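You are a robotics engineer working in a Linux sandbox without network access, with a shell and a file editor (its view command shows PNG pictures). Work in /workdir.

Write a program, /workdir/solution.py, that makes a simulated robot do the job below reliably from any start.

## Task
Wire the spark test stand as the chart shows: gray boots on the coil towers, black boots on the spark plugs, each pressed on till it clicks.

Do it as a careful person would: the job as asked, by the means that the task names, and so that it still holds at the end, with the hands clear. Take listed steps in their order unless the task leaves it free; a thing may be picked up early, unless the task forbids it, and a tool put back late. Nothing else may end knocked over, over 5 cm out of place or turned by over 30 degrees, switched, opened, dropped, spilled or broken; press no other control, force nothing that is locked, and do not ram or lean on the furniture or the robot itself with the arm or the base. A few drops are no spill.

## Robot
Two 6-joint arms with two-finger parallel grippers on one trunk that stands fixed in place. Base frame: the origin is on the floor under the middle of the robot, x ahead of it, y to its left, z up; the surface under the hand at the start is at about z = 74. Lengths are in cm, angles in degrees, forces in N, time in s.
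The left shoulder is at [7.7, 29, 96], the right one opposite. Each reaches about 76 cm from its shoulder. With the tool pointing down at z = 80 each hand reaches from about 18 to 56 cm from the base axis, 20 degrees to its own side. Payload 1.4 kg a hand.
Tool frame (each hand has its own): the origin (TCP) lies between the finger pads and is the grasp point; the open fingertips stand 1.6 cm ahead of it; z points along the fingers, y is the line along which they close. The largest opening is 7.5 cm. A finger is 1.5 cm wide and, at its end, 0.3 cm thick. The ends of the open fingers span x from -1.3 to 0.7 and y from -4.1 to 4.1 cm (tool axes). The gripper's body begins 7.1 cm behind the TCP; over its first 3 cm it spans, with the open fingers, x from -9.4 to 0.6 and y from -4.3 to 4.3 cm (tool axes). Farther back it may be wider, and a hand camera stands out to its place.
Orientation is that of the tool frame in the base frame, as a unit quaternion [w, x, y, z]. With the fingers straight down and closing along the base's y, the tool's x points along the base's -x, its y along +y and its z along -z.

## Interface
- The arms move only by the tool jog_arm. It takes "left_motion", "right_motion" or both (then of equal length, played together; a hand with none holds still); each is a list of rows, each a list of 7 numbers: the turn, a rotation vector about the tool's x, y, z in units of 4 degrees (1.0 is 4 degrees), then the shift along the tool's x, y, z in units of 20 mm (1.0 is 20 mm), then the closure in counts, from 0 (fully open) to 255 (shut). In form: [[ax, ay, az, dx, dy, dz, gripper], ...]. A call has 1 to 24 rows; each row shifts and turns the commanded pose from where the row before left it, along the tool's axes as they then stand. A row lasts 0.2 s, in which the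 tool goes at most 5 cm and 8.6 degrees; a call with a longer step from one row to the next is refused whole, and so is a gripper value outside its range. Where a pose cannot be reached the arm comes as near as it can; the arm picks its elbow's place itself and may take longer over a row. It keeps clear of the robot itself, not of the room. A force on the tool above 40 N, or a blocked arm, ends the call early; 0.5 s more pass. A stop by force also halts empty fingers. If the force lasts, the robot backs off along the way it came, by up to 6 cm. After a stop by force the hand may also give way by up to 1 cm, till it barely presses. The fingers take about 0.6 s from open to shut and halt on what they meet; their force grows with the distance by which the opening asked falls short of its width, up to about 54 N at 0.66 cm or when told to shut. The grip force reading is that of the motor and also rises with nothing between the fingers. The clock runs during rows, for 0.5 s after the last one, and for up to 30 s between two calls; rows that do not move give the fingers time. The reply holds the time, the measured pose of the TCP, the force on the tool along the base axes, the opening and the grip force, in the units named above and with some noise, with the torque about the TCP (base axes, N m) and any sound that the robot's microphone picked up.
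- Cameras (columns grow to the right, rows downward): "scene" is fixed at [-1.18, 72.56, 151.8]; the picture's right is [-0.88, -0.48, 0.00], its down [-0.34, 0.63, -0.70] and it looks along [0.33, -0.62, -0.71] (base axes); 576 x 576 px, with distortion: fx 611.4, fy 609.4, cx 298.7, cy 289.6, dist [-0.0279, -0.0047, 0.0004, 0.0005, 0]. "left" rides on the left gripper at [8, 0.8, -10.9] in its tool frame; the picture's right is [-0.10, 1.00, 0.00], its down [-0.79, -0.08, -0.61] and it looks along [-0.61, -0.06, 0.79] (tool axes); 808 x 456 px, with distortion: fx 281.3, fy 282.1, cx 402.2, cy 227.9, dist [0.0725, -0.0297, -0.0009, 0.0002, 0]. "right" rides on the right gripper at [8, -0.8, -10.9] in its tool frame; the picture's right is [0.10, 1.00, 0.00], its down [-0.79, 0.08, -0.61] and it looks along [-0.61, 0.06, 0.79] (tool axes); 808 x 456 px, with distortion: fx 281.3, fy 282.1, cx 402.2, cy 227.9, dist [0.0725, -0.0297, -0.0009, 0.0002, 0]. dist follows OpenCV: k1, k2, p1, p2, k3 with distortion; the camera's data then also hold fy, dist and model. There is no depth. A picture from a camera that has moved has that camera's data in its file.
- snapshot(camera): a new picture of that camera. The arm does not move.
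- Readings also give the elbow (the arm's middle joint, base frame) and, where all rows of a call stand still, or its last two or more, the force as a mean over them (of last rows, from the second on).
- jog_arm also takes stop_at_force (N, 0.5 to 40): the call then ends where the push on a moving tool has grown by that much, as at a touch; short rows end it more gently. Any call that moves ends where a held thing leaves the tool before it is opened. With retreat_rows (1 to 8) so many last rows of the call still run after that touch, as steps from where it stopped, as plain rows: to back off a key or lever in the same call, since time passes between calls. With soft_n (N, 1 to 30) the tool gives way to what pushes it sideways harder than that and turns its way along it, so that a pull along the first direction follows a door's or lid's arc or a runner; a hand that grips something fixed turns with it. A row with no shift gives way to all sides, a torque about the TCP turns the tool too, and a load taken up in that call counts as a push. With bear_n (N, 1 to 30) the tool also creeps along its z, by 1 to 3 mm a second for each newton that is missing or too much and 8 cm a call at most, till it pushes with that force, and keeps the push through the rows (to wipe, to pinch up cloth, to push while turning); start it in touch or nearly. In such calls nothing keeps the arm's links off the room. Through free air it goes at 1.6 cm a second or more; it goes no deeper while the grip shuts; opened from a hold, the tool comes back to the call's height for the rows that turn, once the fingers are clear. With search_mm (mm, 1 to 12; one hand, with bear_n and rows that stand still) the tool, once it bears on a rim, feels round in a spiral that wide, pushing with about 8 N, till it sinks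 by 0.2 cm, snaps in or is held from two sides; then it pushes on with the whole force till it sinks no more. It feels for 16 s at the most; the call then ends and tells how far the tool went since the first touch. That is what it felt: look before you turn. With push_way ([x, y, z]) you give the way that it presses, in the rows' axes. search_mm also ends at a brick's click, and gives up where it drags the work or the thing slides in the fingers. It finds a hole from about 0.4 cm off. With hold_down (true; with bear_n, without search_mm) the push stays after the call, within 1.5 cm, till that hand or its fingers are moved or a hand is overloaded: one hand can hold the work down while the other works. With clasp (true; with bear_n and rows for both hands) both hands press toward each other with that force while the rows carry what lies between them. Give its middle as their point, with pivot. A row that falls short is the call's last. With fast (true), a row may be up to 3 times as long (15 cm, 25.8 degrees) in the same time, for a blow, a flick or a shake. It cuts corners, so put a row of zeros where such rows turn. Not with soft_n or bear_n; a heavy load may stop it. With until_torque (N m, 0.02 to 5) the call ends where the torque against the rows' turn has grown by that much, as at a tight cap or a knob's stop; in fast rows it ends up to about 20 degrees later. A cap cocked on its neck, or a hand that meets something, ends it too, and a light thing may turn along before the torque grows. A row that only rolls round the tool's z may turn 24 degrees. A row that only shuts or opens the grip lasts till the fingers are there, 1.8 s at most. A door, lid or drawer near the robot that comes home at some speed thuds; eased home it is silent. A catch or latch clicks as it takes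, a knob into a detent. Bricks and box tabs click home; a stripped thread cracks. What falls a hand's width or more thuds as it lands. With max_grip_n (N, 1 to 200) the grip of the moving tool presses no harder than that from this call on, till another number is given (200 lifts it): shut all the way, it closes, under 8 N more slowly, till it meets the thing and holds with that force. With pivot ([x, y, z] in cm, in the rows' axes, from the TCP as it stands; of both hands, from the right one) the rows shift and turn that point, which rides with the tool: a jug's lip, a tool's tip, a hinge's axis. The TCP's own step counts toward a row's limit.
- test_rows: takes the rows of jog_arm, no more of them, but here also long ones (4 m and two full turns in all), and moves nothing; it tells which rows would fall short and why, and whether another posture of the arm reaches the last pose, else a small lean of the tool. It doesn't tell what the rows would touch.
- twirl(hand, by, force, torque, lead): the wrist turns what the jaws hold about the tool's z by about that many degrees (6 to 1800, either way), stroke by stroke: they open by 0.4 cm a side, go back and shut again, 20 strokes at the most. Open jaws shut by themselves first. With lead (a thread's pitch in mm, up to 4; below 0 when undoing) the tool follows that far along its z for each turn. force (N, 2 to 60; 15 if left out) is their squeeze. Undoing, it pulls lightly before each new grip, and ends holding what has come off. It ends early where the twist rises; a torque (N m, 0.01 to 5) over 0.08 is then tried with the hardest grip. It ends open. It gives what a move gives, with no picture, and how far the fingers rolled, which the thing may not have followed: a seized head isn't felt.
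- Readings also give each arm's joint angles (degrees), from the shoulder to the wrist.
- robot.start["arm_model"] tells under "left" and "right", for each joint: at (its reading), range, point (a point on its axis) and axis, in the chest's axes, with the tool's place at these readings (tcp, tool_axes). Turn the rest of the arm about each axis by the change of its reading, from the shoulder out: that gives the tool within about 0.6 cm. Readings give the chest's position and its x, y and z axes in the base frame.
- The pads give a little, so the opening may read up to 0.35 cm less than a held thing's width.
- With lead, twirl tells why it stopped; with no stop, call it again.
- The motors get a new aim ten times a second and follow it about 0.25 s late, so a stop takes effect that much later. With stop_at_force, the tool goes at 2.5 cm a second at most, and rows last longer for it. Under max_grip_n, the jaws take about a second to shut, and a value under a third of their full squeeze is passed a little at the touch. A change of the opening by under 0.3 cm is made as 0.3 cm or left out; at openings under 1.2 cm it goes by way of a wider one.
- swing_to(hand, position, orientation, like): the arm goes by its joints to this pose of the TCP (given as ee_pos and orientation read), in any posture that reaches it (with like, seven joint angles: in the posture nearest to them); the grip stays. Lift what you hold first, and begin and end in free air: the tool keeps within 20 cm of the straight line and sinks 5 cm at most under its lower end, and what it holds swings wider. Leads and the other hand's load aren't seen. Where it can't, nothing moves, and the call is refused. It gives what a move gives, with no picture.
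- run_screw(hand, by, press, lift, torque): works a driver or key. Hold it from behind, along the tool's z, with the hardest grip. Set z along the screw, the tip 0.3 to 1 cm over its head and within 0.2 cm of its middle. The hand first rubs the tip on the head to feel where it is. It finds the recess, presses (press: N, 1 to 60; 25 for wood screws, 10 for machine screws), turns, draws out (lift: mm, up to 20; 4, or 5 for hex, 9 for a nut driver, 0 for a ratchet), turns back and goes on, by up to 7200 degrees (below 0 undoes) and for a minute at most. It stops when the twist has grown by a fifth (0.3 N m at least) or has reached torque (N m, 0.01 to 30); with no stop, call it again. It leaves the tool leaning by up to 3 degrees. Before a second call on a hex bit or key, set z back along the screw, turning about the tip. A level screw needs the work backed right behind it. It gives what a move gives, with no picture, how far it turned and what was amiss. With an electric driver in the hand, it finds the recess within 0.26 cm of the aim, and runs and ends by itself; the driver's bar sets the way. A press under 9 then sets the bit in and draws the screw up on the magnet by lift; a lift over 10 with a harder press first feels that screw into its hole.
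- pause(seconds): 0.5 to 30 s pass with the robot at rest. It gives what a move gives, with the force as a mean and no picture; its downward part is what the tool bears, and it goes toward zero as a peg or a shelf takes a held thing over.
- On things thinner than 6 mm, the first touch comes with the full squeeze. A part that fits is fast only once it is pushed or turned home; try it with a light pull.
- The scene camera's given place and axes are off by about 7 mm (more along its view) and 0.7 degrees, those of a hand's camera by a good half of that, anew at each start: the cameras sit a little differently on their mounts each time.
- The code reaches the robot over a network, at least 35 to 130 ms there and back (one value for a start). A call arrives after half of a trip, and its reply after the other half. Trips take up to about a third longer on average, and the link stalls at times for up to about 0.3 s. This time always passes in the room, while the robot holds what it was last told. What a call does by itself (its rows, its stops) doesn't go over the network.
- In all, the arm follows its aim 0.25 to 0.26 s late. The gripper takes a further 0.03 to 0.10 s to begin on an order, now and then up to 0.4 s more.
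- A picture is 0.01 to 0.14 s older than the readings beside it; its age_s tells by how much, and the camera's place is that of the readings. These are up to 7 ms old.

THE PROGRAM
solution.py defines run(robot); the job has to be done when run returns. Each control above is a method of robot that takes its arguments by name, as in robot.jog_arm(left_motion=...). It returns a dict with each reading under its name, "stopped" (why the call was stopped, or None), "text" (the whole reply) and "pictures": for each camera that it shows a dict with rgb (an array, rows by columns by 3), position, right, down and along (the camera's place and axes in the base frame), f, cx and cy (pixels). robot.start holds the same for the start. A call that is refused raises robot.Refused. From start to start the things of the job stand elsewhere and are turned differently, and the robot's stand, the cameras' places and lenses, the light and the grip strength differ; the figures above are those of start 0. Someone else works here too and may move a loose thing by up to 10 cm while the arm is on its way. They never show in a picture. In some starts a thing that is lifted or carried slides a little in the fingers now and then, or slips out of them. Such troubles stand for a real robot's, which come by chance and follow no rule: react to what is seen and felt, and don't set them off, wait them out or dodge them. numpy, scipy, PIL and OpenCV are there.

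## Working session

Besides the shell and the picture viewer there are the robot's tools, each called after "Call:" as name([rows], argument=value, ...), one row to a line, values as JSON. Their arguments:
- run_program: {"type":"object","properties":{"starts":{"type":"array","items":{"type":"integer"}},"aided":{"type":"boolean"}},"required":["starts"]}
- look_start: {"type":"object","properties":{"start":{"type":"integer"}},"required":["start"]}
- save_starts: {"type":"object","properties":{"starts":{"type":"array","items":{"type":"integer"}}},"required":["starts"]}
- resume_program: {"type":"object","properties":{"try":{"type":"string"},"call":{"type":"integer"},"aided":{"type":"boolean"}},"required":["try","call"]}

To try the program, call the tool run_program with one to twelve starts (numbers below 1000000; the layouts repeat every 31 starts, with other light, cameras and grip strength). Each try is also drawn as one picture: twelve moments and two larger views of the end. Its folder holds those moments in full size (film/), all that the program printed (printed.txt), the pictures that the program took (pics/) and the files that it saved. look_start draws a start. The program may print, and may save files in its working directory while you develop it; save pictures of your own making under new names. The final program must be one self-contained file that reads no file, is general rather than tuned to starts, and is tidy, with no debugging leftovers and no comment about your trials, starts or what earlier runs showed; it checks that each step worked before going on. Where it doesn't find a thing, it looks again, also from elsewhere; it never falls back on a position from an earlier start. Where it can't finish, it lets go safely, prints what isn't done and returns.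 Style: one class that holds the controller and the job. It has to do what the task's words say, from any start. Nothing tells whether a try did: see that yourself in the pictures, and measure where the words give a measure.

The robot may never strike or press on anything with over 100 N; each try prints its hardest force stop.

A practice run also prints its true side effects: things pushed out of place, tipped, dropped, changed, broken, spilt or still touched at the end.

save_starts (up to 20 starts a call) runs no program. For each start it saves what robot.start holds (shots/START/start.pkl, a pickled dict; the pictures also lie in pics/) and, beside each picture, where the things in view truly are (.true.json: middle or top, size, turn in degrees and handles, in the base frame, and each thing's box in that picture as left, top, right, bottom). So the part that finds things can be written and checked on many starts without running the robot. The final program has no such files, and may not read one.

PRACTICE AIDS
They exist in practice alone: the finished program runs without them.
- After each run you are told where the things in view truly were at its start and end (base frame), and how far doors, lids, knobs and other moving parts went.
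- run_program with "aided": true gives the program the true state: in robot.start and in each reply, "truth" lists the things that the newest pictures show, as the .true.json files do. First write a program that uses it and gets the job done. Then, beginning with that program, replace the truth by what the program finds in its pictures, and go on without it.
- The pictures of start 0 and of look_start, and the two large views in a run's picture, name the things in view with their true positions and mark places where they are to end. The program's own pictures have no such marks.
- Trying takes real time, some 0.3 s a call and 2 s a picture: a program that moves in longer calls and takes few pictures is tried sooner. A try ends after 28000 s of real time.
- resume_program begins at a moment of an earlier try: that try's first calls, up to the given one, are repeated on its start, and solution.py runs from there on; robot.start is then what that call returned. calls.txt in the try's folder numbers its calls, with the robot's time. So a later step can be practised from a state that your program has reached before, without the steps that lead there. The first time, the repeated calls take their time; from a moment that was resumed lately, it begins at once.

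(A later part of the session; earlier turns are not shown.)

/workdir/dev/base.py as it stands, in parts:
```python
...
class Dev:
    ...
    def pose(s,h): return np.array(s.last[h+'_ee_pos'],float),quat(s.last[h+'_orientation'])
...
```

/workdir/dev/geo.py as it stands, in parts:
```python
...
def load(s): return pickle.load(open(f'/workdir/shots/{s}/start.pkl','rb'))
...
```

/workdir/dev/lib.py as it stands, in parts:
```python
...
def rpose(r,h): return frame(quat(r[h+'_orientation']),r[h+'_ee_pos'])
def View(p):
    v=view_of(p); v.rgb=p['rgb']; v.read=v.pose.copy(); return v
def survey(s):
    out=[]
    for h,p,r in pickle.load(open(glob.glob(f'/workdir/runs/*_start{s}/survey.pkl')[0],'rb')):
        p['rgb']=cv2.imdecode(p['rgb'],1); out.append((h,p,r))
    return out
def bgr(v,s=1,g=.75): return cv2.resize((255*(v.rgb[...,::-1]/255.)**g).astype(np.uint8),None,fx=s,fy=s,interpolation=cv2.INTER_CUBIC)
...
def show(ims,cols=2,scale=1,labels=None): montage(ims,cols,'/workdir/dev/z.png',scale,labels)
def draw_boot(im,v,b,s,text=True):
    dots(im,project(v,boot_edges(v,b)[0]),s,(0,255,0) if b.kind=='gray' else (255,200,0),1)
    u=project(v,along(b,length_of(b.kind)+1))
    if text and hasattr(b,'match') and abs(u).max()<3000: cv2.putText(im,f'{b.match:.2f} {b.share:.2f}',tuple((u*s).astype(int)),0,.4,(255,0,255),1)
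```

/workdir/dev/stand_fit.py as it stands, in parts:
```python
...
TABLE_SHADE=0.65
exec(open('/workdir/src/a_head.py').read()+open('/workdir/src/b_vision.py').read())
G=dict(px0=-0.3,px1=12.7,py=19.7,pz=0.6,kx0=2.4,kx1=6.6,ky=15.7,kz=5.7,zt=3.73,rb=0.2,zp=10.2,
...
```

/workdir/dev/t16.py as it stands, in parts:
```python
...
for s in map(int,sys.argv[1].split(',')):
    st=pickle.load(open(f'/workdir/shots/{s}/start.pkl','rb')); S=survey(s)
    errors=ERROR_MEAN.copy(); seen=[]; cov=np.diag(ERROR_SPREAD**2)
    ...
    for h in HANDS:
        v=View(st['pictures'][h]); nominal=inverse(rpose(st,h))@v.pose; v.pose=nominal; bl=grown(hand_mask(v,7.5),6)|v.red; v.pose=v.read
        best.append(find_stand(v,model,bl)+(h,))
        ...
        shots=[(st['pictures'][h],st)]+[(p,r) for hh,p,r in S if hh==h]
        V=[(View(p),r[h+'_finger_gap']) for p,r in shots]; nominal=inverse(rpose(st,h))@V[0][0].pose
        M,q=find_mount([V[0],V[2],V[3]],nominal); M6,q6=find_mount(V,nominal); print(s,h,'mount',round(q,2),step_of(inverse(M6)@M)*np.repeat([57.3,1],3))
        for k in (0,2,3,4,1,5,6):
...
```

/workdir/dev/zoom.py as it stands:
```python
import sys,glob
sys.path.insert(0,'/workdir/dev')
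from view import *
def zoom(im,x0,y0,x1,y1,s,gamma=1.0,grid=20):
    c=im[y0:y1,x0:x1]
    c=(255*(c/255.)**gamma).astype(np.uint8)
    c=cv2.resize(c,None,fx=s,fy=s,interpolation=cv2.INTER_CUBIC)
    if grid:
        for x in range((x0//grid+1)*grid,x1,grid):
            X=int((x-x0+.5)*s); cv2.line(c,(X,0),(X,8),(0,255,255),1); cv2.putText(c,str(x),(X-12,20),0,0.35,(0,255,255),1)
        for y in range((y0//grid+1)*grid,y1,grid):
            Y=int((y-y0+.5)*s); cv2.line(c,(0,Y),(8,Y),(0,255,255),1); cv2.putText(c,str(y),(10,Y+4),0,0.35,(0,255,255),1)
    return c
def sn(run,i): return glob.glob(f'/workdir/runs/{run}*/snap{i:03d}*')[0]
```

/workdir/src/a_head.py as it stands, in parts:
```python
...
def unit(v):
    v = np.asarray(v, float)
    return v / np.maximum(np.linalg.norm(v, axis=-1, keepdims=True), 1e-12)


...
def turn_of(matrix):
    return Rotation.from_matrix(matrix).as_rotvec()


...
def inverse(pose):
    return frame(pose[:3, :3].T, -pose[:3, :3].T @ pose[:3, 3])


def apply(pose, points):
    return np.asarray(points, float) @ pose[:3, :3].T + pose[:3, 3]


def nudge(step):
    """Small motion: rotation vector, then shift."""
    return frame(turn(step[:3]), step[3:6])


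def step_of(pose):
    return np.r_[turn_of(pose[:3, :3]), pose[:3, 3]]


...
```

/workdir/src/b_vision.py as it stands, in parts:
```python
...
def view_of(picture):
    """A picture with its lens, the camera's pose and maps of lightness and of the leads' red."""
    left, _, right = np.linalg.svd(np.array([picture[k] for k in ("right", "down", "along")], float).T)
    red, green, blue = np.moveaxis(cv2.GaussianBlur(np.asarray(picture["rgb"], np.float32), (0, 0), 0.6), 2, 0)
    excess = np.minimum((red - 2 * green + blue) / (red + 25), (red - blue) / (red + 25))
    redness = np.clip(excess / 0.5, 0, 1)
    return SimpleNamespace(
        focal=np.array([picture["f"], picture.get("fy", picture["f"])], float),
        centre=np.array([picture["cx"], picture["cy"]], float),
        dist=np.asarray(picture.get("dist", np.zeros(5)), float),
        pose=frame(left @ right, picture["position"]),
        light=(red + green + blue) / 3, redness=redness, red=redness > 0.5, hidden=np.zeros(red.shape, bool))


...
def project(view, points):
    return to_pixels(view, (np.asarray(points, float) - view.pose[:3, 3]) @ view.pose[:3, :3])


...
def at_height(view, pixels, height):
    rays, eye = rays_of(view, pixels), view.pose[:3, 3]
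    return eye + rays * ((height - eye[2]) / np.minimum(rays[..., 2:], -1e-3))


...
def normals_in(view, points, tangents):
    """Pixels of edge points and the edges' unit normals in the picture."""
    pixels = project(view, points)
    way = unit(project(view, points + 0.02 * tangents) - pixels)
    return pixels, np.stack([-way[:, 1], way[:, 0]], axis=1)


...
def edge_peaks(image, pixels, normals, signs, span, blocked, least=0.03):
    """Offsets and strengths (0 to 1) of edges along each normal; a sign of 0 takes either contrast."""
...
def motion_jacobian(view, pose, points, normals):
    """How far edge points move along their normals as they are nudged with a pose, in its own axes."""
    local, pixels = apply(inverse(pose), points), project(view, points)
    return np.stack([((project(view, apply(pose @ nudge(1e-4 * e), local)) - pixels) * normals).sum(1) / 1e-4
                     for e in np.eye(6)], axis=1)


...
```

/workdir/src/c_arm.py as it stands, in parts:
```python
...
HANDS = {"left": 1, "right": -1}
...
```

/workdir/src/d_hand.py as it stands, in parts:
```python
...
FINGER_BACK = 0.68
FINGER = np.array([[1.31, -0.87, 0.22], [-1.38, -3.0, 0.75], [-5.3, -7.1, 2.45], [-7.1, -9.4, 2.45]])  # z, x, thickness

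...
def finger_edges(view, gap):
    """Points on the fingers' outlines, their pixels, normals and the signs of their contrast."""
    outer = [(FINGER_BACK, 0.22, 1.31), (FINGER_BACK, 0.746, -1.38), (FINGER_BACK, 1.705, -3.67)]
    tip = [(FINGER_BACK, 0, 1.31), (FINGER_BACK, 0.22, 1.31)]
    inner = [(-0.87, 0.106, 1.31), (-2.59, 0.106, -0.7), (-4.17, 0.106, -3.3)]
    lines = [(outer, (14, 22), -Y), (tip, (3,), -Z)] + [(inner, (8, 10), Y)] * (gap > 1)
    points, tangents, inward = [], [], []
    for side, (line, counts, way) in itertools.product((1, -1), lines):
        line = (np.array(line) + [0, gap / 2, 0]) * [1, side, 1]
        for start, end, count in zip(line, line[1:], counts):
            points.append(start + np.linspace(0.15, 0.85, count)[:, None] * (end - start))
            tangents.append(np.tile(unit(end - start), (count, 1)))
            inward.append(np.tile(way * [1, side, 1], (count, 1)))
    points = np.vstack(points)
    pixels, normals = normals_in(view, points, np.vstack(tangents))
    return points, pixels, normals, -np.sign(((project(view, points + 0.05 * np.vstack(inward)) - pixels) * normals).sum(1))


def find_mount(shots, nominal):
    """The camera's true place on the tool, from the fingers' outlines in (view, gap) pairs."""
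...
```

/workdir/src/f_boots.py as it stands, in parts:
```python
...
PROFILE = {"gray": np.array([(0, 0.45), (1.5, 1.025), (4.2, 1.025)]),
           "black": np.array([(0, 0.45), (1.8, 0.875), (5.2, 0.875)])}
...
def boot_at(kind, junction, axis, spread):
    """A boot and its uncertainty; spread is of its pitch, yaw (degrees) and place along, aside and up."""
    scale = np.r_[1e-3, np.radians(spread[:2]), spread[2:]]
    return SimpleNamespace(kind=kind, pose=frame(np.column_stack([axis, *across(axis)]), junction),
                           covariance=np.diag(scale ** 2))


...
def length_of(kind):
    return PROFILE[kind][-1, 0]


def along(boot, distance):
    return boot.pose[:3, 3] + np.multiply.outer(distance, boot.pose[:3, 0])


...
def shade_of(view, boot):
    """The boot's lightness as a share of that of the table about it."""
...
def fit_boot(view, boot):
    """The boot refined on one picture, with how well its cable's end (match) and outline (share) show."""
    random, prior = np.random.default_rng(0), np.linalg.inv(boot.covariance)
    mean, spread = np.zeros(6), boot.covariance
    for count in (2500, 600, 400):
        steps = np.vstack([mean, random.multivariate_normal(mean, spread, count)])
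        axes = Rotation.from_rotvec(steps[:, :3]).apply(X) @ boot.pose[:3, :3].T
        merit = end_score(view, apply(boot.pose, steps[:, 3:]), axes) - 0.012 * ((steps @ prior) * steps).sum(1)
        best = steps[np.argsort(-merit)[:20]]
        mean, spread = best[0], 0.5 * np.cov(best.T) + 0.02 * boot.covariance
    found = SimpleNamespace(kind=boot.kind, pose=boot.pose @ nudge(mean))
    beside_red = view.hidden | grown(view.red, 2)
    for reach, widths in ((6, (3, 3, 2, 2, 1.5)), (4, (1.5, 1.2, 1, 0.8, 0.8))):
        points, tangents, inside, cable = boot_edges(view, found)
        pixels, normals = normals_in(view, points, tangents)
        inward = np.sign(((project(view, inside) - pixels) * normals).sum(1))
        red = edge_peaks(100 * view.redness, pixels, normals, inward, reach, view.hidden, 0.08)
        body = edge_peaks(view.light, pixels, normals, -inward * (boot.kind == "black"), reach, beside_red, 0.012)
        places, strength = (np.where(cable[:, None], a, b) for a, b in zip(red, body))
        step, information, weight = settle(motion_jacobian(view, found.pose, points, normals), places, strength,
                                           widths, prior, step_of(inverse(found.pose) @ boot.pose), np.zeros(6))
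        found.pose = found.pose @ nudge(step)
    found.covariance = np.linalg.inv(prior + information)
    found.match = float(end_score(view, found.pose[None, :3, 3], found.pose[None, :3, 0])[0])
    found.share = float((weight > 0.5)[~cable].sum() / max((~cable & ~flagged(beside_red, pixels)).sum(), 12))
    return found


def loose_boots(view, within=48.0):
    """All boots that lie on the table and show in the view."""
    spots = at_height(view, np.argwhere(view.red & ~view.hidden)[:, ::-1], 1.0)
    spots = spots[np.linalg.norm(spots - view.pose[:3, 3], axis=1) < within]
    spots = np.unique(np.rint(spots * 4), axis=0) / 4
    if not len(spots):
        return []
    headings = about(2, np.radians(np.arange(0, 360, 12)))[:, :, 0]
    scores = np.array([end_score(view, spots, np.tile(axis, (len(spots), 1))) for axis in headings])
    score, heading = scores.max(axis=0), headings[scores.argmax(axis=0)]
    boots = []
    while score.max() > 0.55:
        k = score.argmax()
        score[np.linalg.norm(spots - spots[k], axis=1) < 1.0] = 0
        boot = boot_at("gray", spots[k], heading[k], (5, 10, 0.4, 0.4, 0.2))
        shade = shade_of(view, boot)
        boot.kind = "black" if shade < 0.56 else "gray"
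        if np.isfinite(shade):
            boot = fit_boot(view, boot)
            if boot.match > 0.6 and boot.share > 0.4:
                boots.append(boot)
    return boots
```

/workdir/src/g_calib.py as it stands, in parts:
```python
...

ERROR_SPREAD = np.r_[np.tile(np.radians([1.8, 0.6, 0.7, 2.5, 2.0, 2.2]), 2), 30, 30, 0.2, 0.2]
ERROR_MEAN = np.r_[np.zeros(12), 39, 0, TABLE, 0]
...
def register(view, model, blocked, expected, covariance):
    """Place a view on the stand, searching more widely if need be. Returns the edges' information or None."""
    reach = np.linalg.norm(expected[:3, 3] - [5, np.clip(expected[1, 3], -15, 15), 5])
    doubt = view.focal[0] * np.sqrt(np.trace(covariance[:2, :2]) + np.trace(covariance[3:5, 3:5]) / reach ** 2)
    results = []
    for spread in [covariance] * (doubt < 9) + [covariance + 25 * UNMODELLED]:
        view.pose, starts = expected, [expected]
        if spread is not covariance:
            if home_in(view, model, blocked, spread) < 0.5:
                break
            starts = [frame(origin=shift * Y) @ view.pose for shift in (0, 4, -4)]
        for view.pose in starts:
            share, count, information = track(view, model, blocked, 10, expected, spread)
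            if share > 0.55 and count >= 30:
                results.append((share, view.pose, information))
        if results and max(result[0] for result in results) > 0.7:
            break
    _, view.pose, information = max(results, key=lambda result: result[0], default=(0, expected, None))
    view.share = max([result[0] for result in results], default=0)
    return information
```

```bash
cd /workdir; sed -i 's/\[covariance\] \* (doubt < 9)/[covariance] * int(doubt < 9)/' src/g_calib.py; cd dev; python t16.py 0 v; python t16.py 0,2,3,5,6,7,9,10
```

```text
0 left mount 0.51 [ 0.36  0.25  0.06 -0.05  0.17 -0.26]
   0 0.94 [-1.75 -3.98 -0.23  2.86 -1.39 -0.68] [-0.03 -0.08 -0.04  0.02 -0.03  0.01] 0.2
   2 0.91 [-0.25 -0.06 -0.2  -0.09 -0.19 -0.2 ] [-0.14  0.   -0.08 -0.02 -0.03 -0.06] 0.0
   3 1.0 [-0.12 -0.26  0.01 -0.22  0.06  0.09] [-0.12 -0.23  0.03 -0.03  0.03  0.1 ] 0.0
   4 0.88 [ 0.15 -0.31 -0.33  0.06 -0.12  0.09] [ 0.13 -0.19 -0.17  0.02 -0.07  0.02] 0.0
   1 0.96 [-0.11 -0.22 -0.08 -0.01 -0.05 -0.07] [-0.06 -0.16 -0.03  0.   -0.02 -0.02] 0.1
   5 0.89 [ 0.08 -0.14  0.14 -0.03  0.14  0.15] [ 0.06 -0.13  0.09 -0.03  0.11  0.11] 0.0
   6 0.93 [-0.11 -0.06  0.13  0.03 -0.02 -0.02] [-0.1  -0.06  0.1   0.03 -0.02 -0.02] 0.1

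0 right mount 0.7 [ 0.32 -0.22 -0.1   0.04  0.13 -0.23]
   0 0.74 [5.52 2.45 0.02 0.2  2.19 0.72] [ 0.35  0.16  0.06 -0.12  0.21  0.13] 0.2
   2 0.71 [ 0.66  0.19  0.15 -0.42  0.61  0.22] [ 0.28  0.13  0.08 -0.17  0.25  0.08] 0.3
   3 0 [0. 0. 0. 0. 0. 0.] [0. 0. 0. 0. 0. 0.] 0.0
   4 0.77 [ 0.08 -0.04 -0.04  0.11 -0.29 -0.12] [ 0.04  0.01 -0.02  0.08 -0.16 -0.06] 0.0
   1 0.78 [ 0.93  0.09 -0.38 -0.27  0.18  0.16] [ 0.66  0.09 -0.19 -0.13  0.14  0.04] 0.1
   5 0.79 [ 0.18 -0.39 -0.22 -0.16  0.04  0.07] [ 0.14 -0.31 -0.17 -0.09  0.02  0.07] 0.0
   6 0.84 [ 0.55 -0.02 -0.32 -0.22  0.01  0.13] [ 0.4  -0.01 -0.21 -0.12  0.02  0.07] 0.1

0 stand [35.91  7.04 74.06] -3.2 [ 2.89  0.   -0.34 -2.44 -2.3  -1.14 -2.52  0.51  0.66  4.85  1.68 -1.02]
0 left mount 0.51 [ 0.36  0.25  0.06 -0.05  0.17 -0.26]
0.94/0.04 0.91/0.07 1.00/0.11 0.88/0.08 0.96/0.03 0.89/0.16 0.93/0.04 
0 right mount 0.7 [ 0.32 -0.22 -0.1   0.04  0.13 -0.23]
0.74/0.28 0.71/0.31 0.00/0.00 0.77/0.19 0.78/0.20 0.79/0.12 0.84/0.14 
0 stand [35.91  7.04 74.06] -3.2 [ 2.89  0.   -0.34 -2.44 -2.3  -1.14 -2.52  0.51  0.66  4.85  1.68 -1.02]
2 left mount 0.61 [ 0.27 -0.1  -0.08  0.01  0.13 -0.24]
0.97/0.02 0.88/0.08 0.95/0.07 0.73/0.12 0.94/0.18 0.87/0.11 0.92/0.11 
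2 right mount 0.65 [ 0.22 -0.41  0.35  0.12  0.12 -0.24]
0.85/0.06 0.79/0.12 0.00/0.00 0.75/0.21 0.86/0.15 0.83/0.17 0.83/0.12 
2 stand [41.31  3.28 73.89] -1.1 [ 1.16  0.21 -0.3  -1.57 -0.39 -1.14 -0.39  0.56 -0.08  0.85  1.08 -2.75]
3 left mount 0.71 [ 0.21  0.11  0.13 -0.01  0.11 -0.21]
0.84/0.05 0.75/0.12 0.00/0.00 0.83/0.22 0.80/0.11 0.74/0.27 0.83/0.08 
3 right mount 0.6 [ 0.16  0.09 -0.13 -0.04  0.1  -0.19]
0.87/0.06 0.83/0.13 0.99/0.11 0.74/0.16 0.90/0.24 0.72/0.17 0.89/0.29 
3 stand [ 30.21 -10.71  73.97] 0.9 [-1.85  0.33  0.52  3.18 -1.33  3.07 -0.65  0.24  0.31  1.1  -3.12  0.6 ]
5 left mount 0.65 [ 0.19  0.44 -0.13 -0.11  0.09 -0.18]
0.97/0.03 0.87/0.12 0.00/0.00 0.89/0.07 0.97/0.07 0.93/0.17 0.92/0.13 
5 right mount 0.6 [ 0.56 -0.32  0.29  0.09  0.2  -0.24]
0.86/0.09 0.79/0.07 0.00/0.00 0.75/0.25 0.87/0.08 0.81/0.11 0.83/0.06 
5 stand [35.6  -1.89 74.  ] -1.8 [ 1.66  0.12 -0.1  -1.12 -0.87 -1.8  -0.59  0.52  0.27  2.74  2.56  0.42]
6 left mount 0.7 [ 0.26  0.32 -0.15 -0.09  0.1  -0.17]
0.91/0.03 0.90/0.11 0.00/0.00 0.80/0.14 0.94/0.13 0.89/0.24 0.88/0.23 
6 right mount 0.6 [ 0.45 -0.1  -0.01  0.02  0.19 -0.29]
0.92/0.06 0.88/0.06 0.68/0.61 0.75/0.07 0.95/0.12 0.85/0.20 0.91/0.09 
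6 stand [40.6  -5.75 74.  ] 0.5 [ 0.36  0.29  0.1   1.69  2.49  1.5   0.79  0.13  0.13  0.05 -0.31 -2.49]
7 left mount 0.69 [ 0.23  0.25 -0.34 -0.09  0.13 -0.21]
1.00/0.04 0.92/0.11 0.97/0.09 0.77/0.10 0.97/0.11 0.89/0.17 0.94/0.11 
7 right mount 0.67 [ 0.31 -0.4   0.36  0.12  0.14 -0.27]
0.95/0.03 0.81/0.10 0.86/0.19 0.71/0.19 0.90/0.12 0.83/0.22 0.86/0.13 
7 stand [40.13 -0.82 73.98] 0.2 [ 0.1   0.39  0.09  2.35  0.   -1.74  0.4   0.38  0.15  1.57 -0.11 -0.46]
9 left mount 0.75 [ 0.15  0.25 -0.1  -0.07  0.07 -0.11]
0.85/0.10 0.90/0.10 0.85/0.13 0.93/0.18 0.96/0.07 0.90/0.03 0.91/0.21 
9 right mount 0.7 [ 0.28 -0.2   0.22  0.06  0.11 -0.14]
0.73/0.10 0.79/0.12 0.90/0.14 0.82/0.16 0.87/0.16 0.82/0.26 0.80/0.11 
9 stand [45.33  4.61 73.98] 0.8 [-0.83  0.31  0.37  2.1  -0.53 -2.44  0.48  0.21 -0.16  0.55 -1.14 -0.61]
10 left mount 0.71 [ 0.2   0.34 -0.45 -0.12  0.1  -0.16]
0.86/0.11 0.88/0.15 1.00/0.10 0.88/0.20 0.92/0.17 0.89/0.19 0.89/0.09 
10 right mount 0.66 [ 0.32 -0.3   0.31  0.09  0.1  -0.12]
0.87/0.05 0.80/0.11 0.00/0.00 0.78/0.13 0.90/0.13 0.81/0.19 0.87/0.16 
10 stand [34.84  4.4  74.  ] 1.6 [-1.25  0.7   0.3   4.44  0.06  2.81  1.77  0.35 -0.09  0.87  1.02 -2.96]
```

```bash
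cd /workdir/dev; cat > t17.py <<'E'
from lib import *
D={}; dev=[]; dev3=[]
for s in (0,2,3,5,6,7,9,10):
    st=pickle.load(open(f'/workdir/shots/{s}/start.pkl','rb')); S=survey(s)
    for h in HANDS:
        shots=[(st['pictures'][h],st)]+[(p,r) for hh,p,r in S if hh==h]
        V=[(View(p),r[h+'_finger_gap']) for p,r in shots]; nominal=inverse(rpose(st,h))@V[0][0].pose
        M3,q=find_mount([V[0],V[2],V[3]],nominal); M,q=find_mount(V,nominal); dev.append(step_of(inverse(nominal)@M)); dev3.append(step_of(inverse(nominal)@M3))
        for k,(v,gap) in enumerate(V):
            v.pose=M; pts,px,n,sg=finger_edges(v,gap); pl,stg=edge_peaks(v.light,px,n,sg,3,v.red)
            r=np.where(stg[:,0]>.3,pl[:,0]*sg,np.nan)
            D.setdefault(round(gap*2)/2,[]).append(r)
        if s==0: print([g for v,g in V])
sc=np.repeat([57.3,1],3)
print(np.mean(dev,0)*sc,np.std(dev,0)*sc); print(np.mean(dev3,0)*sc,np.std(dev3,0)*sc)
import warnings; warnings.simplefilter('ignore')
for g,R in sorted(D.items()):
    R=np.array(R); m=np.nanmedian(R,0); n=len(m)//2; f=np.isfinite(R).mean(0)
    print(g,len(R))
    for side in (0,1):
        mm=m[side*n:(side+1)*n]; ff=f[side*n:(side+1)*n]
        print('  ',[np.round(np.nanmean(mm[a:b]),2).item() for a,b in ((0,7),(7,14),(14,25),(25,36),(36,39),(39,47),(47,57)) if a<n],[np.round(np.mean(ff[a:b]),1).item() for a,b in ((0,7),(7,14),(14,25),(25,36),(36,39),(39,47),(47,57)) if a<n])
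E
python t17.py
```

```text
[7.5, 0.0, 3.4, 0.0, 0.0, 3.4, 1.89]
[7.5, 0.0, 3.4, 0.0, 0.0, 3.4, 1.89]
[-0.5   0.19 -0.02 -0.13 -0.17 -0.01] [0.2  0.25 0.32 0.18 0.16 0.46]
[-0.22  0.2  -0.   -0.14 -0.05 -0.22] [0.19 0.29 0.23 0.2  0.17 0.46]
0.0 48
   [-1.31, -1.6, -1.08, -0.99, 0.64] [0.9, 0.8, 0.9, 0.9, 0.8]
   [-1.06, -1.49, -1.0, -0.94, 0.6] [0.9, 0.9, 0.9, 0.9, 0.7]
2.0 16
   [0.29, 0.16, 0.76, 0.9, 0.5, 1.49, -0.06] [0.9, 1.0, 0.9, 1.0, 0.6, 0.9, 1.0]
   [0.38, 0.15, 0.73, 0.97, 0.69, 1.03, -0.22] [0.9, 0.9, 1.0, 1.0, 0.7, 0.9, 1.0]
3.5 32
   [0.08, -0.03, 0.56, 0.71, 0.62, 1.76, 0.25] [0.9, 0.9, 0.9, 0.8, 0.9, 0.7, 0.8]
   [0.37, 0.1, 0.64, 0.8, 0.53, 1.73, 0.26] [0.7, 0.8, 0.8, 0.8, 0.8, 0.7, 0.8]
7.5 16
   [-0.15, -0.33, 0.18, 0.38, 0.7, 1.45, 1.14] [0.7, 0.8, 0.9, 0.9, 0.7, 0.7, 1.0]
   [-0.31, -0.47, 0.05, 0.21, 0.62, 1.67, 1.04] [0.8, 0.8, 0.8, 0.9, 0.9, 0.8, 0.9]
```

```bash
cd /workdir/dev; cat > t18.py <<'E'
from lib import *
def edges(p,view,gap):
    gap=(gap if gap>.2 else p[0])*1.0
    outer=[(FINGER_BACK,p[1],p[2]),(FINGER_BACK,p[3],-1.38),(FINGER_BACK,p[4],-3.67)]
    tip=[(FINGER_BACK,0,p[2]),(FINGER_BACK,p[1],p[2])]
    inner=[(-0.87,p[5],1.31),(-2.59,p[6],-0.7),(-4.17,p[7],-3.3)]
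    lines=[(outer,(14,22),-Y),(tip,(3,),-Z)]+[(inner,(8,10),Y)]*(gap>1)
    P,Tn,I=[],[],[]
    for side,(line,counts,way) in itertools.product((1,-1),lines):
        line=(np.array(line)+[0,gap/2,0])*[1,side,1]
        for a,b,c in zip(line,line[1:],counts):
            P.append(a+np.linspace(.15,.85,c)[:,None]*(b-a)); Tn.append(np.tile(unit(b-a),(c,1))); I.append(np.tile(way*[1,side,1],(c,1)))
    P=np.vstack(P); px,n=normals_in(view,P,np.vstack(Tn))
    return P,px,n,-np.sign(((project(view,P+.05*np.vstack(I))-px)*n).sum(1))
H=[]
for s in (0,2,3,5,6,7,9,10):
    st=pickle.load(open(f'/workdir/shots/{s}/start.pkl','rb')); S=survey(s)
    for h in HANDS:
        shots=[(st['pictures'][h],st)]+[(p,r) for hh,p,r in S if hh==h]
        V=[(View(p),r[h+'_finger_gap']) for p,r in shots]; nominal=inverse(rpose(st,h))@V[0][0].pose
        for v,g in V: v.rgb=v.redness=v.hidden=None
        H.append([V,nominal,find_mount([V[0],V[2],V[5],V[6]],nominal)[0]])
p0=np.array([-.15,.22,1.31,.746,1.705,.106,.106,.106]); p=p0.copy()
for it in range(6):
    n=8+6*len(H); A=np.zeros((n,n)); b=np.zeros(n); A[:8,:8]=np.eye(8)/.3**2; b[:8]=(p0-p)/.3**2; R=[]
    for k,(V,nom,M) in enumerate(H):
        ix=np.r_[0:8,8+6*k:14+6*k]; pr=np.diag(np.repeat((.006,.25),3)**-2.); A[np.ix_(ix[8:],ix[8:])]+=pr; b[ix[8:]]+=pr@step_of(inverse(M)@nom)
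        for v,g in V:
            v.pose=M; P,px,nr,sg=edges(p,v,g); pl,stg=edge_peaks(v.light,px,nr,sg,3,v.red)
            J=np.c_[np.array([((edges(p+1e-4*e,v,g)[1]-px)*nr).sum(1)/1e-4 for e in np.eye(8)]).T,-motion_jacobian(v,M,P,nr)]
            w=(stg[:,0]>.3)/(1+(pl[:,0]/(1 if it<3 else .4))**2)/4; A[np.ix_(ix,ix)]+=(J.T*w)@J; b[ix]+=(J.T*w)@pl[:,0]; R.append(pl[stg[:,0]>.3,0])
    d=np.linalg.solve(A,b); p+=d[:8]
    for k,hh in enumerate(H): hh[2]=hh[2]@nudge(d[8+6*k:14+6*k])
    dev=np.array([step_of(inverse(nom)@M) for V,nom,M in H])*np.repeat([57.3,1],3)
    print(np.round(p,3).tolist(),np.median(abs(np.concatenate(R))).round(2),dev.mean(0),dev.std(0))
E
python t18.py
```

```text
Traceback (most recent call last):
  File "/workdir/dev/t18.py", line 29, in <module>
    v.pose=M; P,px,nr,sg=edges(p,v,g); pl,stg=edge_peaks(v.light,px,nr,sg,3,v.red)
                         ~~~~~^^^^^^^
  File "/workdir/dev/t18.py", line 7, in edges
    lines=[(outer,(14,22),-Y),(tip,(3,),-Z)]+[(inner,(8,10),Y)]*(gap>1)
                                             ~~~~~~~~~~~~~~~~~~^^~~~~~~
TypeError: can't multiply sequence by non-int of type 'numpy.bool'
```

```bash
cd /workdir/dev; sed -i 's/\*(gap>1)/*int(gap>1)/' t18.py; python t18.py
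```

```text
[-0.198, 0.249, 1.345, 0.749, 1.712, 0.04, 0.079, 0.128] 0.35 [-0.    0.13  0.04 -0.12  0.   -0.23] [0.16 0.15 0.23 0.17 0.16 0.44]
[-0.203, 0.253, 1.349, 0.75, 1.715, 0.021, 0.074, 0.136] 0.16 [ 0.    0.13  0.04 -0.12 -0.   -0.22] [0.16 0.15 0.22 0.17 0.16 0.44]
[-0.204, 0.253, 1.35, 0.75, 1.716, 0.015, 0.073, 0.138] 0.14 [ 0.01  0.13  0.04 -0.12 -0.   -0.22] [0.16 0.15 0.22 0.17 0.16 0.43]
[-0.202, 0.253, 1.361, 0.753, 1.72, 0.012, 0.072, 0.139] 0.14 [ 0.01  0.12  0.04 -0.11 -0.01 -0.2 ] [0.14 0.14 0.2  0.17 0.16 0.43]
[-0.201, 0.253, 1.363, 0.754, 1.721, 0.01, 0.071, 0.14] 0.15 [ 0.01  0.11  0.04 -0.11 -0.01 -0.2 ] [0.13 0.14 0.2  0.17 0.16 0.42]
[-0.201, 0.253, 1.364, 0.754, 1.721, 0.01, 0.071, 0.14] 0.15 [ 0.01  0.11  0.04 -0.11 -0.01 -0.2 ] [0.13 0.14 0.2  0.17 0.16 0.42]
```

```bash
cd /workdir; python - <<'E'
s=open('src/d_hand.py').read()
s=s.replace("FINGER = np.array([[1.31, -0.87, 0.22]","FINGER = np.array([[1.36, -0.87, 0.25]")
a=s.index("    outer = ["); b=s.index("    points, tangents, inward = ")
s=s[:a]+'''    outer = [(FINGER_BACK, 0.25, 1.36), (FINGER_BACK, 0.754, -1.38), (FINGER_BACK, 1.72, -3.67)]
    tip = [(FINGER_BACK, 0, 1.36), (FINGER_BACK, 0.25, 1.36)]
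    inner = [(-0.87, 0.01, 1.31), (-2.59, 0.07, -0.7), (-4.17, 0.14, -3.3)]
    lines = [(outer, (14, 22), -Y), (tip, (3,), -Z), (inner, (8, 10), Y)]
'''+s[b:]
open('src/d_hand.py','w').write(s)
s=open('src/b_vision.py').read()
s=s.replace("light=(red + green + blue) / 3, redness=redness, red=redness > 0.5, hidden=np.zeros(red.shape, bool))",
"light=(red + green + blue) / 3, tint=np.maximum(red - (green + blue) / 2, 0), redness=redness,\n        red=redness > 0.5, hidden=np.zeros(red.shape, bool))")
open('src/b_vision.py','w').write(s)
s=open('src/f_boots.py').read()
s=s.replace("edge_peaks(100 * view.redness, pixels, normals, inward, reach, view.hidden, 0.08)","edge_peaks(view.tint, pixels, normals, inward, reach, view.hidden, 0.08)")
open('src/f_boots.py','w').write(s)
s=open('src/g_calib.py').read()
s=s.replace("30, 30, 0.2, 0.2]","30, 30, 0.1, 0.2]")
open('src/g_calib.py','w').write(s)
E
cd dev; sed -i 's/find_mount(\[V\[0\],V\[2\],V\[3\]\],nominal); M6,q6=find_mount(V,nominal)/find_mount([V[0],V[2]],nominal); M6,q6=find_mount([V[0],V[2],V[5],V[6]],nominal)/' t16.py; python t16.py 0,2,3,5,6,7,9,10 | grep -v stand
cat > t19.py <<'E'
from lib import *
PL=pickle.load(open('placed.pkl','rb'))
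def truth(s,S):
    T={}
    for f in glob.glob(f'/workdir/shots/{s}/pics/*.true.json'):
        d=json.load(open(f))
        for t in (d if isinstance(d,list) else d['things']):
            if 'boot' in t['name']: T[tuple(t['centre'])]=(t['name'].split()[0],apply(inverse(S),t['centre']),t['yaw']-np.degrees(turn_of(S[:3,:3])[2]))
    return list(T.values())
def placed(o):
    v=View(o['pic']); v.pose=o['pose']; v.hidden=np.unpackbits(o['hidden'])[:v.light.size].reshape(v.light.shape)>0; return v
if __name__=='__main__':
  ims=[]
  for o in PL:
    if o['s'] in eval(sys.argv[1]) and o['k'] in eval(sys.argv[2]):
        v=placed(o); t=time.time(); B=loose_boots(v); T=truth(o['s'],o['stand']); line=''
        for b in B:
            c=along(b,length_of(b.kind)/2); k=min(T,key=lambda t:np.linalg.norm(t[1]-c)); d=np.linalg.norm(k[1]-c)
            yaw=np.degrees(np.arctan2(b.pose[1,0],b.pose[0,0]))
            line+=f' {b.kind[0]}{b.match:.1f}/{b.share:.1f}'+(f'={k[0][0]}{d:.1f},{(yaw-k[2]+90)%180-90:.0f}' if d<2.5 else '?')
        print(o['s'],o['h'][0],o['k'],round(time.time()-t,1),line)
        im=bgr(v,1)
        for b in B: draw_boot(im,v,b,1)
        ims.append(im[:360])
  show(ims,2)
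E
python t19.py 0,2,3,5 '(3,)'
```

```text
0 left mount 0.68 [-0.08 -0.07  0.03  0.02 -0.01 -0.03]
0.94/0.03 0.92/0.08 1.00/0.11 0.89/0.13 0.96/0.07 0.89/0.12 0.92/0.09 
0 right mount 0.92 [-0.07 -0.05 -0.04  0.01 -0.02  0.01]
0.73/0.29 0.71/0.31 0.00/0.00 0.77/0.20 0.77/0.20 0.78/0.12 0.85/0.17 
2 left mount 0.79 [-0.02 -0.16 -0.03  0.04  0.   -0.01]
0.97/0.02 0.87/0.09 0.95/0.08 0.71/0.10 0.94/0.17 0.87/0.13 0.92/0.13 
2 right mount 0.8 [-0.05  0.01  0.05  0.   -0.   -0.01]
0.85/0.04 0.79/0.16 0.00/0.00 0.77/0.22 0.87/0.14 0.82/0.21 0.82/0.16 
3 left mount 0.96 [-0.07  0.01  0.03 -0.   -0.01 -0.  ]
0.83/0.05 0.75/0.12 0.00/0.00 0.84/0.21 0.80/0.08 0.73/0.25 0.84/0.06 
3 right mount 0.76 [-0.04  0.03  0.04 -0.01 -0.   -0.02]
0.88/0.07 0.83/0.13 0.99/0.12 0.74/0.16 0.90/0.24 0.73/0.18 0.88/0.28 
5 left mount 0.72 [-0.03  0.07  0.04 -0.02 -0.01 -0.  ]
0.98/0.04 0.88/0.11 0.00/0.00 0.89/0.07 0.96/0.07 0.94/0.16 0.92/0.13 
5 right mount 0.78 [-0.06 -0.16  0.1   0.05 -0.01  0.  ]
0.86/0.09 0.79/0.06 0.00/0.00 0.75/0.27 0.87/0.06 0.81/0.10 0.84/0.04 
6 left mount 0.93 [-0.04  0.01 -0.02 -0.   -0.01 -0.01]
0.90/0.05 0.91/0.09 0.00/0.00 0.80/0.13 0.93/0.07 0.88/0.24 0.89/0.23 
6 right mount 0.8 [ 0.04 -0.04  0.09  0.02  0.01 -0.02]
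0.91/0.05 0.89/0.08 0.67/0.54 0.75/0.09 0.95/0.09 0.85/0.18 0.91/0.09 
7 left mount 0.76 [ 0.01 -0.05 -0.15  0.    0.01 -0.01]
1.00/0.02 0.92/0.17 1.00/0.14 0.80/0.06 0.97/0.04 0.87/0.11 0.94/0.13 
7 right mount 0.79 [-0.06 -0.05  0.13  0.02 -0.01 -0.02]
0.95/0.04 0.82/0.14 0.88/0.16 0.72/0.17 0.90/0.11 0.83/0.22 0.86/0.15 
9 left mount 0.89 [-0.17  0.1  -0.07 -0.03 -0.04  0.02]
0.90/0.14 0.90/0.08 0.84/0.12 0.93/0.14 0.96/0.07 0.90/0.06 0.91/0.23 
9 right mount 0.89 [-0.08 -0.08  0.03  0.02 -0.02  0.01]
0.73/0.14 0.79/0.13 0.97/0.13 0.80/0.17 0.87/0.14 0.81/0.23 0.80/0.10 
10 left mount 0.85 [-0.06  0.05 -0.1  -0.02 -0.01  0.01]
0.86/0.11 0.88/0.15 1.00/0.12 0.88/0.14 0.92/0.14 0.88/0.16 0.90/0.08 
10 right mount 0.83 [ 0.04  0.02  0.01 -0.01  0.01  0.01]
0.88/0.08 0.80/0.12 0.00/0.00 0.80/0.22 0.90/0.19 0.81/0.25 0.88/0.14 
0 l 3 1.1  g1.0/0.8=g2.0,85 g1.0/0.7? g1.0/0.5? b0.9/1.0? g1.0/0.8=g1.7,64 b1.0/1.0? b0.9/1.0=b1.9,73 b0.7/0.6? g0.6/0.4? g0.7/0.5=b1.7,29 g0.6/0.5=b0.9,-82 g0.6/0.4? g0.7/0.4=g2.3,62 g0.6/0.6=b0.7,41 g0.6/0.7=b1.1,-57 g0.7/0.6? g0.8/0.5? g0.9/0.6=g2.5,24 g1.0/0.7=g1.9,84
0 r 3 1.2  g0.9/0.9? b0.9/1.0? g1.0/0.8=g2.1,65 g1.0/0.9? g0.9/0.6? g0.7/0.6? g0.9/0.8? g0.6/0.5? g0.7/0.8?
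2 l 3 1.1  b1.0/1.0=b1.1,-17 g1.0/0.8? g1.0/0.8=g0.9,60 b0.9/1.0? b0.9/1.0=b0.9,80 g1.0/0.7=g0.5,-65 g0.9/0.8=g0.8,82 g0.9/0.5=b0.3,-36
2 r 3 1.2  b0.8/1.0=b0.8,3 b0.8/1.0? g0.9/0.8? g0.9/0.7? g0.7/0.4=g0.9,-14 g0.8/0.5? g0.6/0.6? g0.6/0.6?
3 l 3 0.8  g1.0/0.8? b0.7/1.0? g0.7/0.4? g0.8/0.5? g0.9/0.8?
3 r 3 1.4  g1.0/0.7=g0.7,86 b1.0/1.0=b0.6,73 b1.0/1.0? g1.0/0.5? b1.0/1.0? g1.0/0.5? g0.9/0.7=g0.7,-87 b0.9/0.7=b0.4,64 g0.7/0.5? g0.6/0.5? g1.0/0.7=b0.3,67 b0.8/0.4=g1.0,71
5 l 3 2.0  g1.0/0.7=g0.7,77 b1.0/1.0=b0.6,74 g1.0/0.7? g1.0/1.0=g0.5,61 b0.9/1.0=b0.5,-17 g0.8/0.7? g0.7/0.5? g0.8/0.6=g1.8,34 g0.6/0.5?
5 r 3 1.3  b1.0/1.0=b1.3,63 g1.0/0.8? b1.0/1.0? b1.0/1.0? g1.0/0.6? g1.0/0.8=g0.9,71 g0.6/0.5=b1.9,80 g0.6/0.5? g1.0/0.7?
```

View /workdir/dev/z.png

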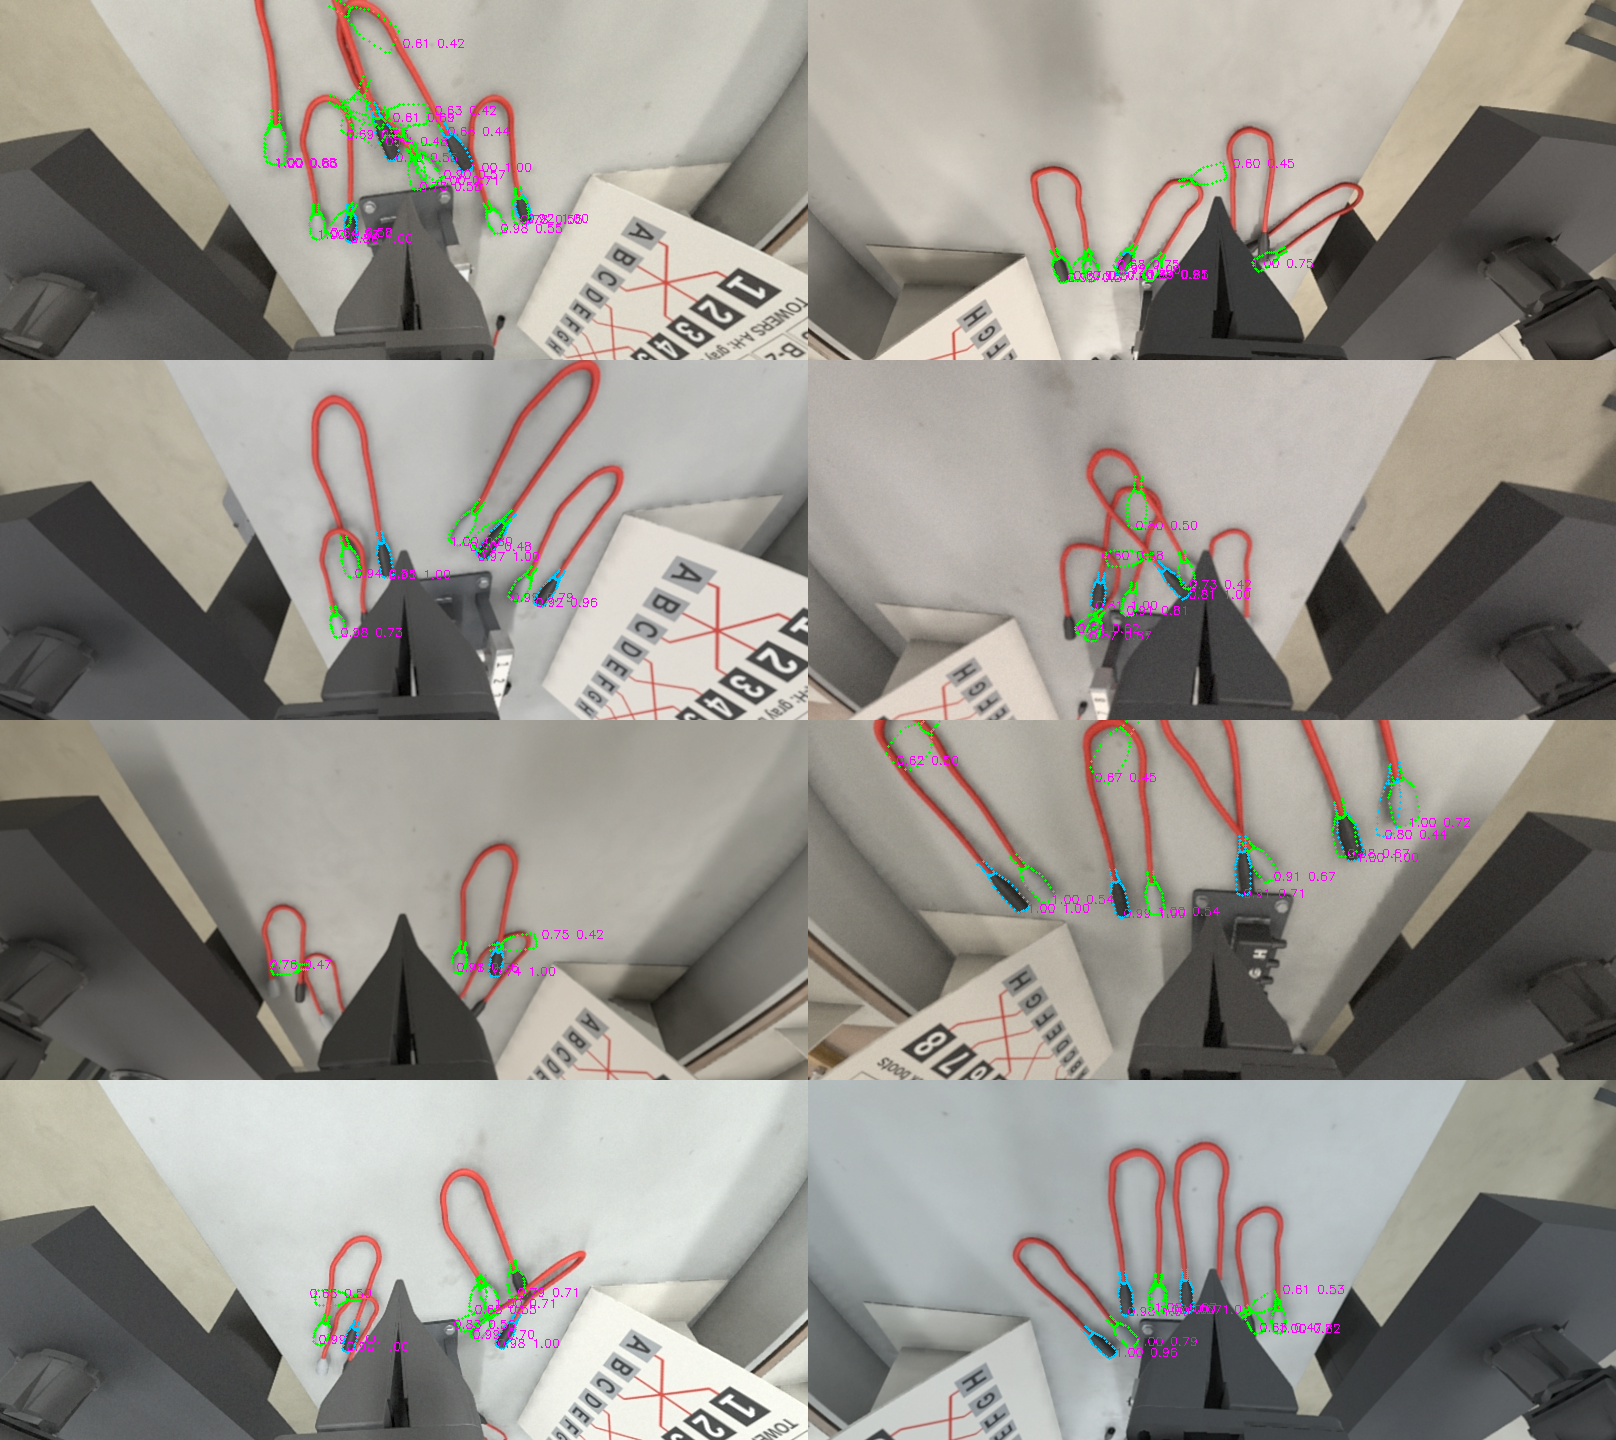

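```bash
cd /workdir; python - <<'E'
s=open('src/f_boots.py').read()
a=s.index("    boots = []\n")
s=s[:a]+'''    boots = []
    while score.max() > 0.55:
        k = score.argmax()
        score[np.linalg.norm(spots - spots[k], axis=1) < 1.0] = 0
        boots += [fit_boot(view, boot_at(kind, spots[k] - (1.0 - PROFILE[kind][-1, 1]) * Z, heading[k],
                                         (5, 10, 0.4, 0.4, 0.2))) for kind in PROFILE]
    return distinct([boot for boot in boots if boot.merit > 0.5])


def distinct(boots):
    """The boots, best first, without second sightings of the same one."""
    kept = []
    for boot in sorted(boots, key=lambda boot: -boot.merit):
        if all(np.linalg.norm(along(boot, 0.7) - along(other, 0.7)) > 1.2 for other in kept):
            kept.append(boot)
    return kept
'''
s=s.replace('''    return found


def loose''','''    shade = shade_of(view, found)
    found.merit = (1.6 * found.match + 0.6 * min(found.share, 0.9) - 1.1) * (
        shade < 0.55 if boot.kind == "black" else shade > 0.5)
    return found


def loose''')
open('src/f_boots.py','w').write(s)
E
cd dev; sed -i "s/line+=f' {b.kind.*/line+=f' {b.kind[0]}{b.merit:.2f}'/" t19.py; sed -i "s/{b.match:.2f} {b.share:.2f}/{b.merit:.2f}/" lib.py
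python - <<'E'
from t19 import *
for (s,h),px in {(0,'left'):(592,176),(0,'right'):(222,256),(2,'left'):(624,156),(2,'right'):(204,260),(3,'left'):(556,246),(3,'right'):(256,202),(5,'left'):(594,211),(5,'right'):(192,237)}.items():
    o=[o for o in PL if (o['s'],o['h'],o['k'])==(s,h,3)][0]; v=placed(o); p=at_height(v,np.array(px,float),0); print(s,h,p,apply(o['stand'],p))
E
python t19.py 0,6,7,9,10 '(4,)'
```

```text
0 left [32.09 17.48  0.  ] [68.96 22.66 74.01]
0 right [ 28.54 -24.02   0.  ] [ 63.06 -18.57  74.01]
2 left [28.35 25.73  0.  ] [70.13 28.46 73.96]
2 right [ 28.01 -15.11   0.  ] [ 68.99 -12.37  73.96]
3 left [32.46 29.17  0.  ] [62.2  18.98 73.99]
3 right [ 30.93 -12.5    0.  ] [ 61.33 -22.71  73.99]
5 left [32.54 22.53  0.  ] [68.81 19.69 74.  ]
5 right [ 32.23 -18.52   0.  ] [ 67.27 -21.33  74.  ]
0 l 4 1.3  b1.04 g0.98 b0.93 g0.92 g0.79 b0.73
0 r 4 1.9  g1.04 g0.96 b0.90 b0.78 b0.70 b0.67
6 l 4 2.4  g1.04 b1.04 g1.04 b1.04 g1.04 g1.03 b1.00
6 r 4 1.6  g1.04 b1.04 b1.04 b1.04 b1.04 g0.90 g0.84 g0.77
7 l 4 1.9  g1.04 g1.04 b1.04 b1.04 b1.02 g0.98 g0.98
7 r 4 2.8  b1.04 b0.97 g0.93 g0.91 b0.90 g0.80 b0.76 g0.66 g0.55 g0.51
9 l 4 1.6  b1.04 b1.04 b1.04 b1.04 g0.98 g0.97 g0.91 g0.64 g0.51
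9 r 4 1.8  b1.04 b1.04 b1.04 g0.99 g0.99 g0.89 g0.88 b0.84
10 l 4 2.0  b1.04 g1.02 g1.01 b0.97 b0.96 g0.76 g0.63 g0.57
10 r 4 1.6  b1.04 b1.04 b1.04 g1.00 g0.96 g0.95 g0.94
```

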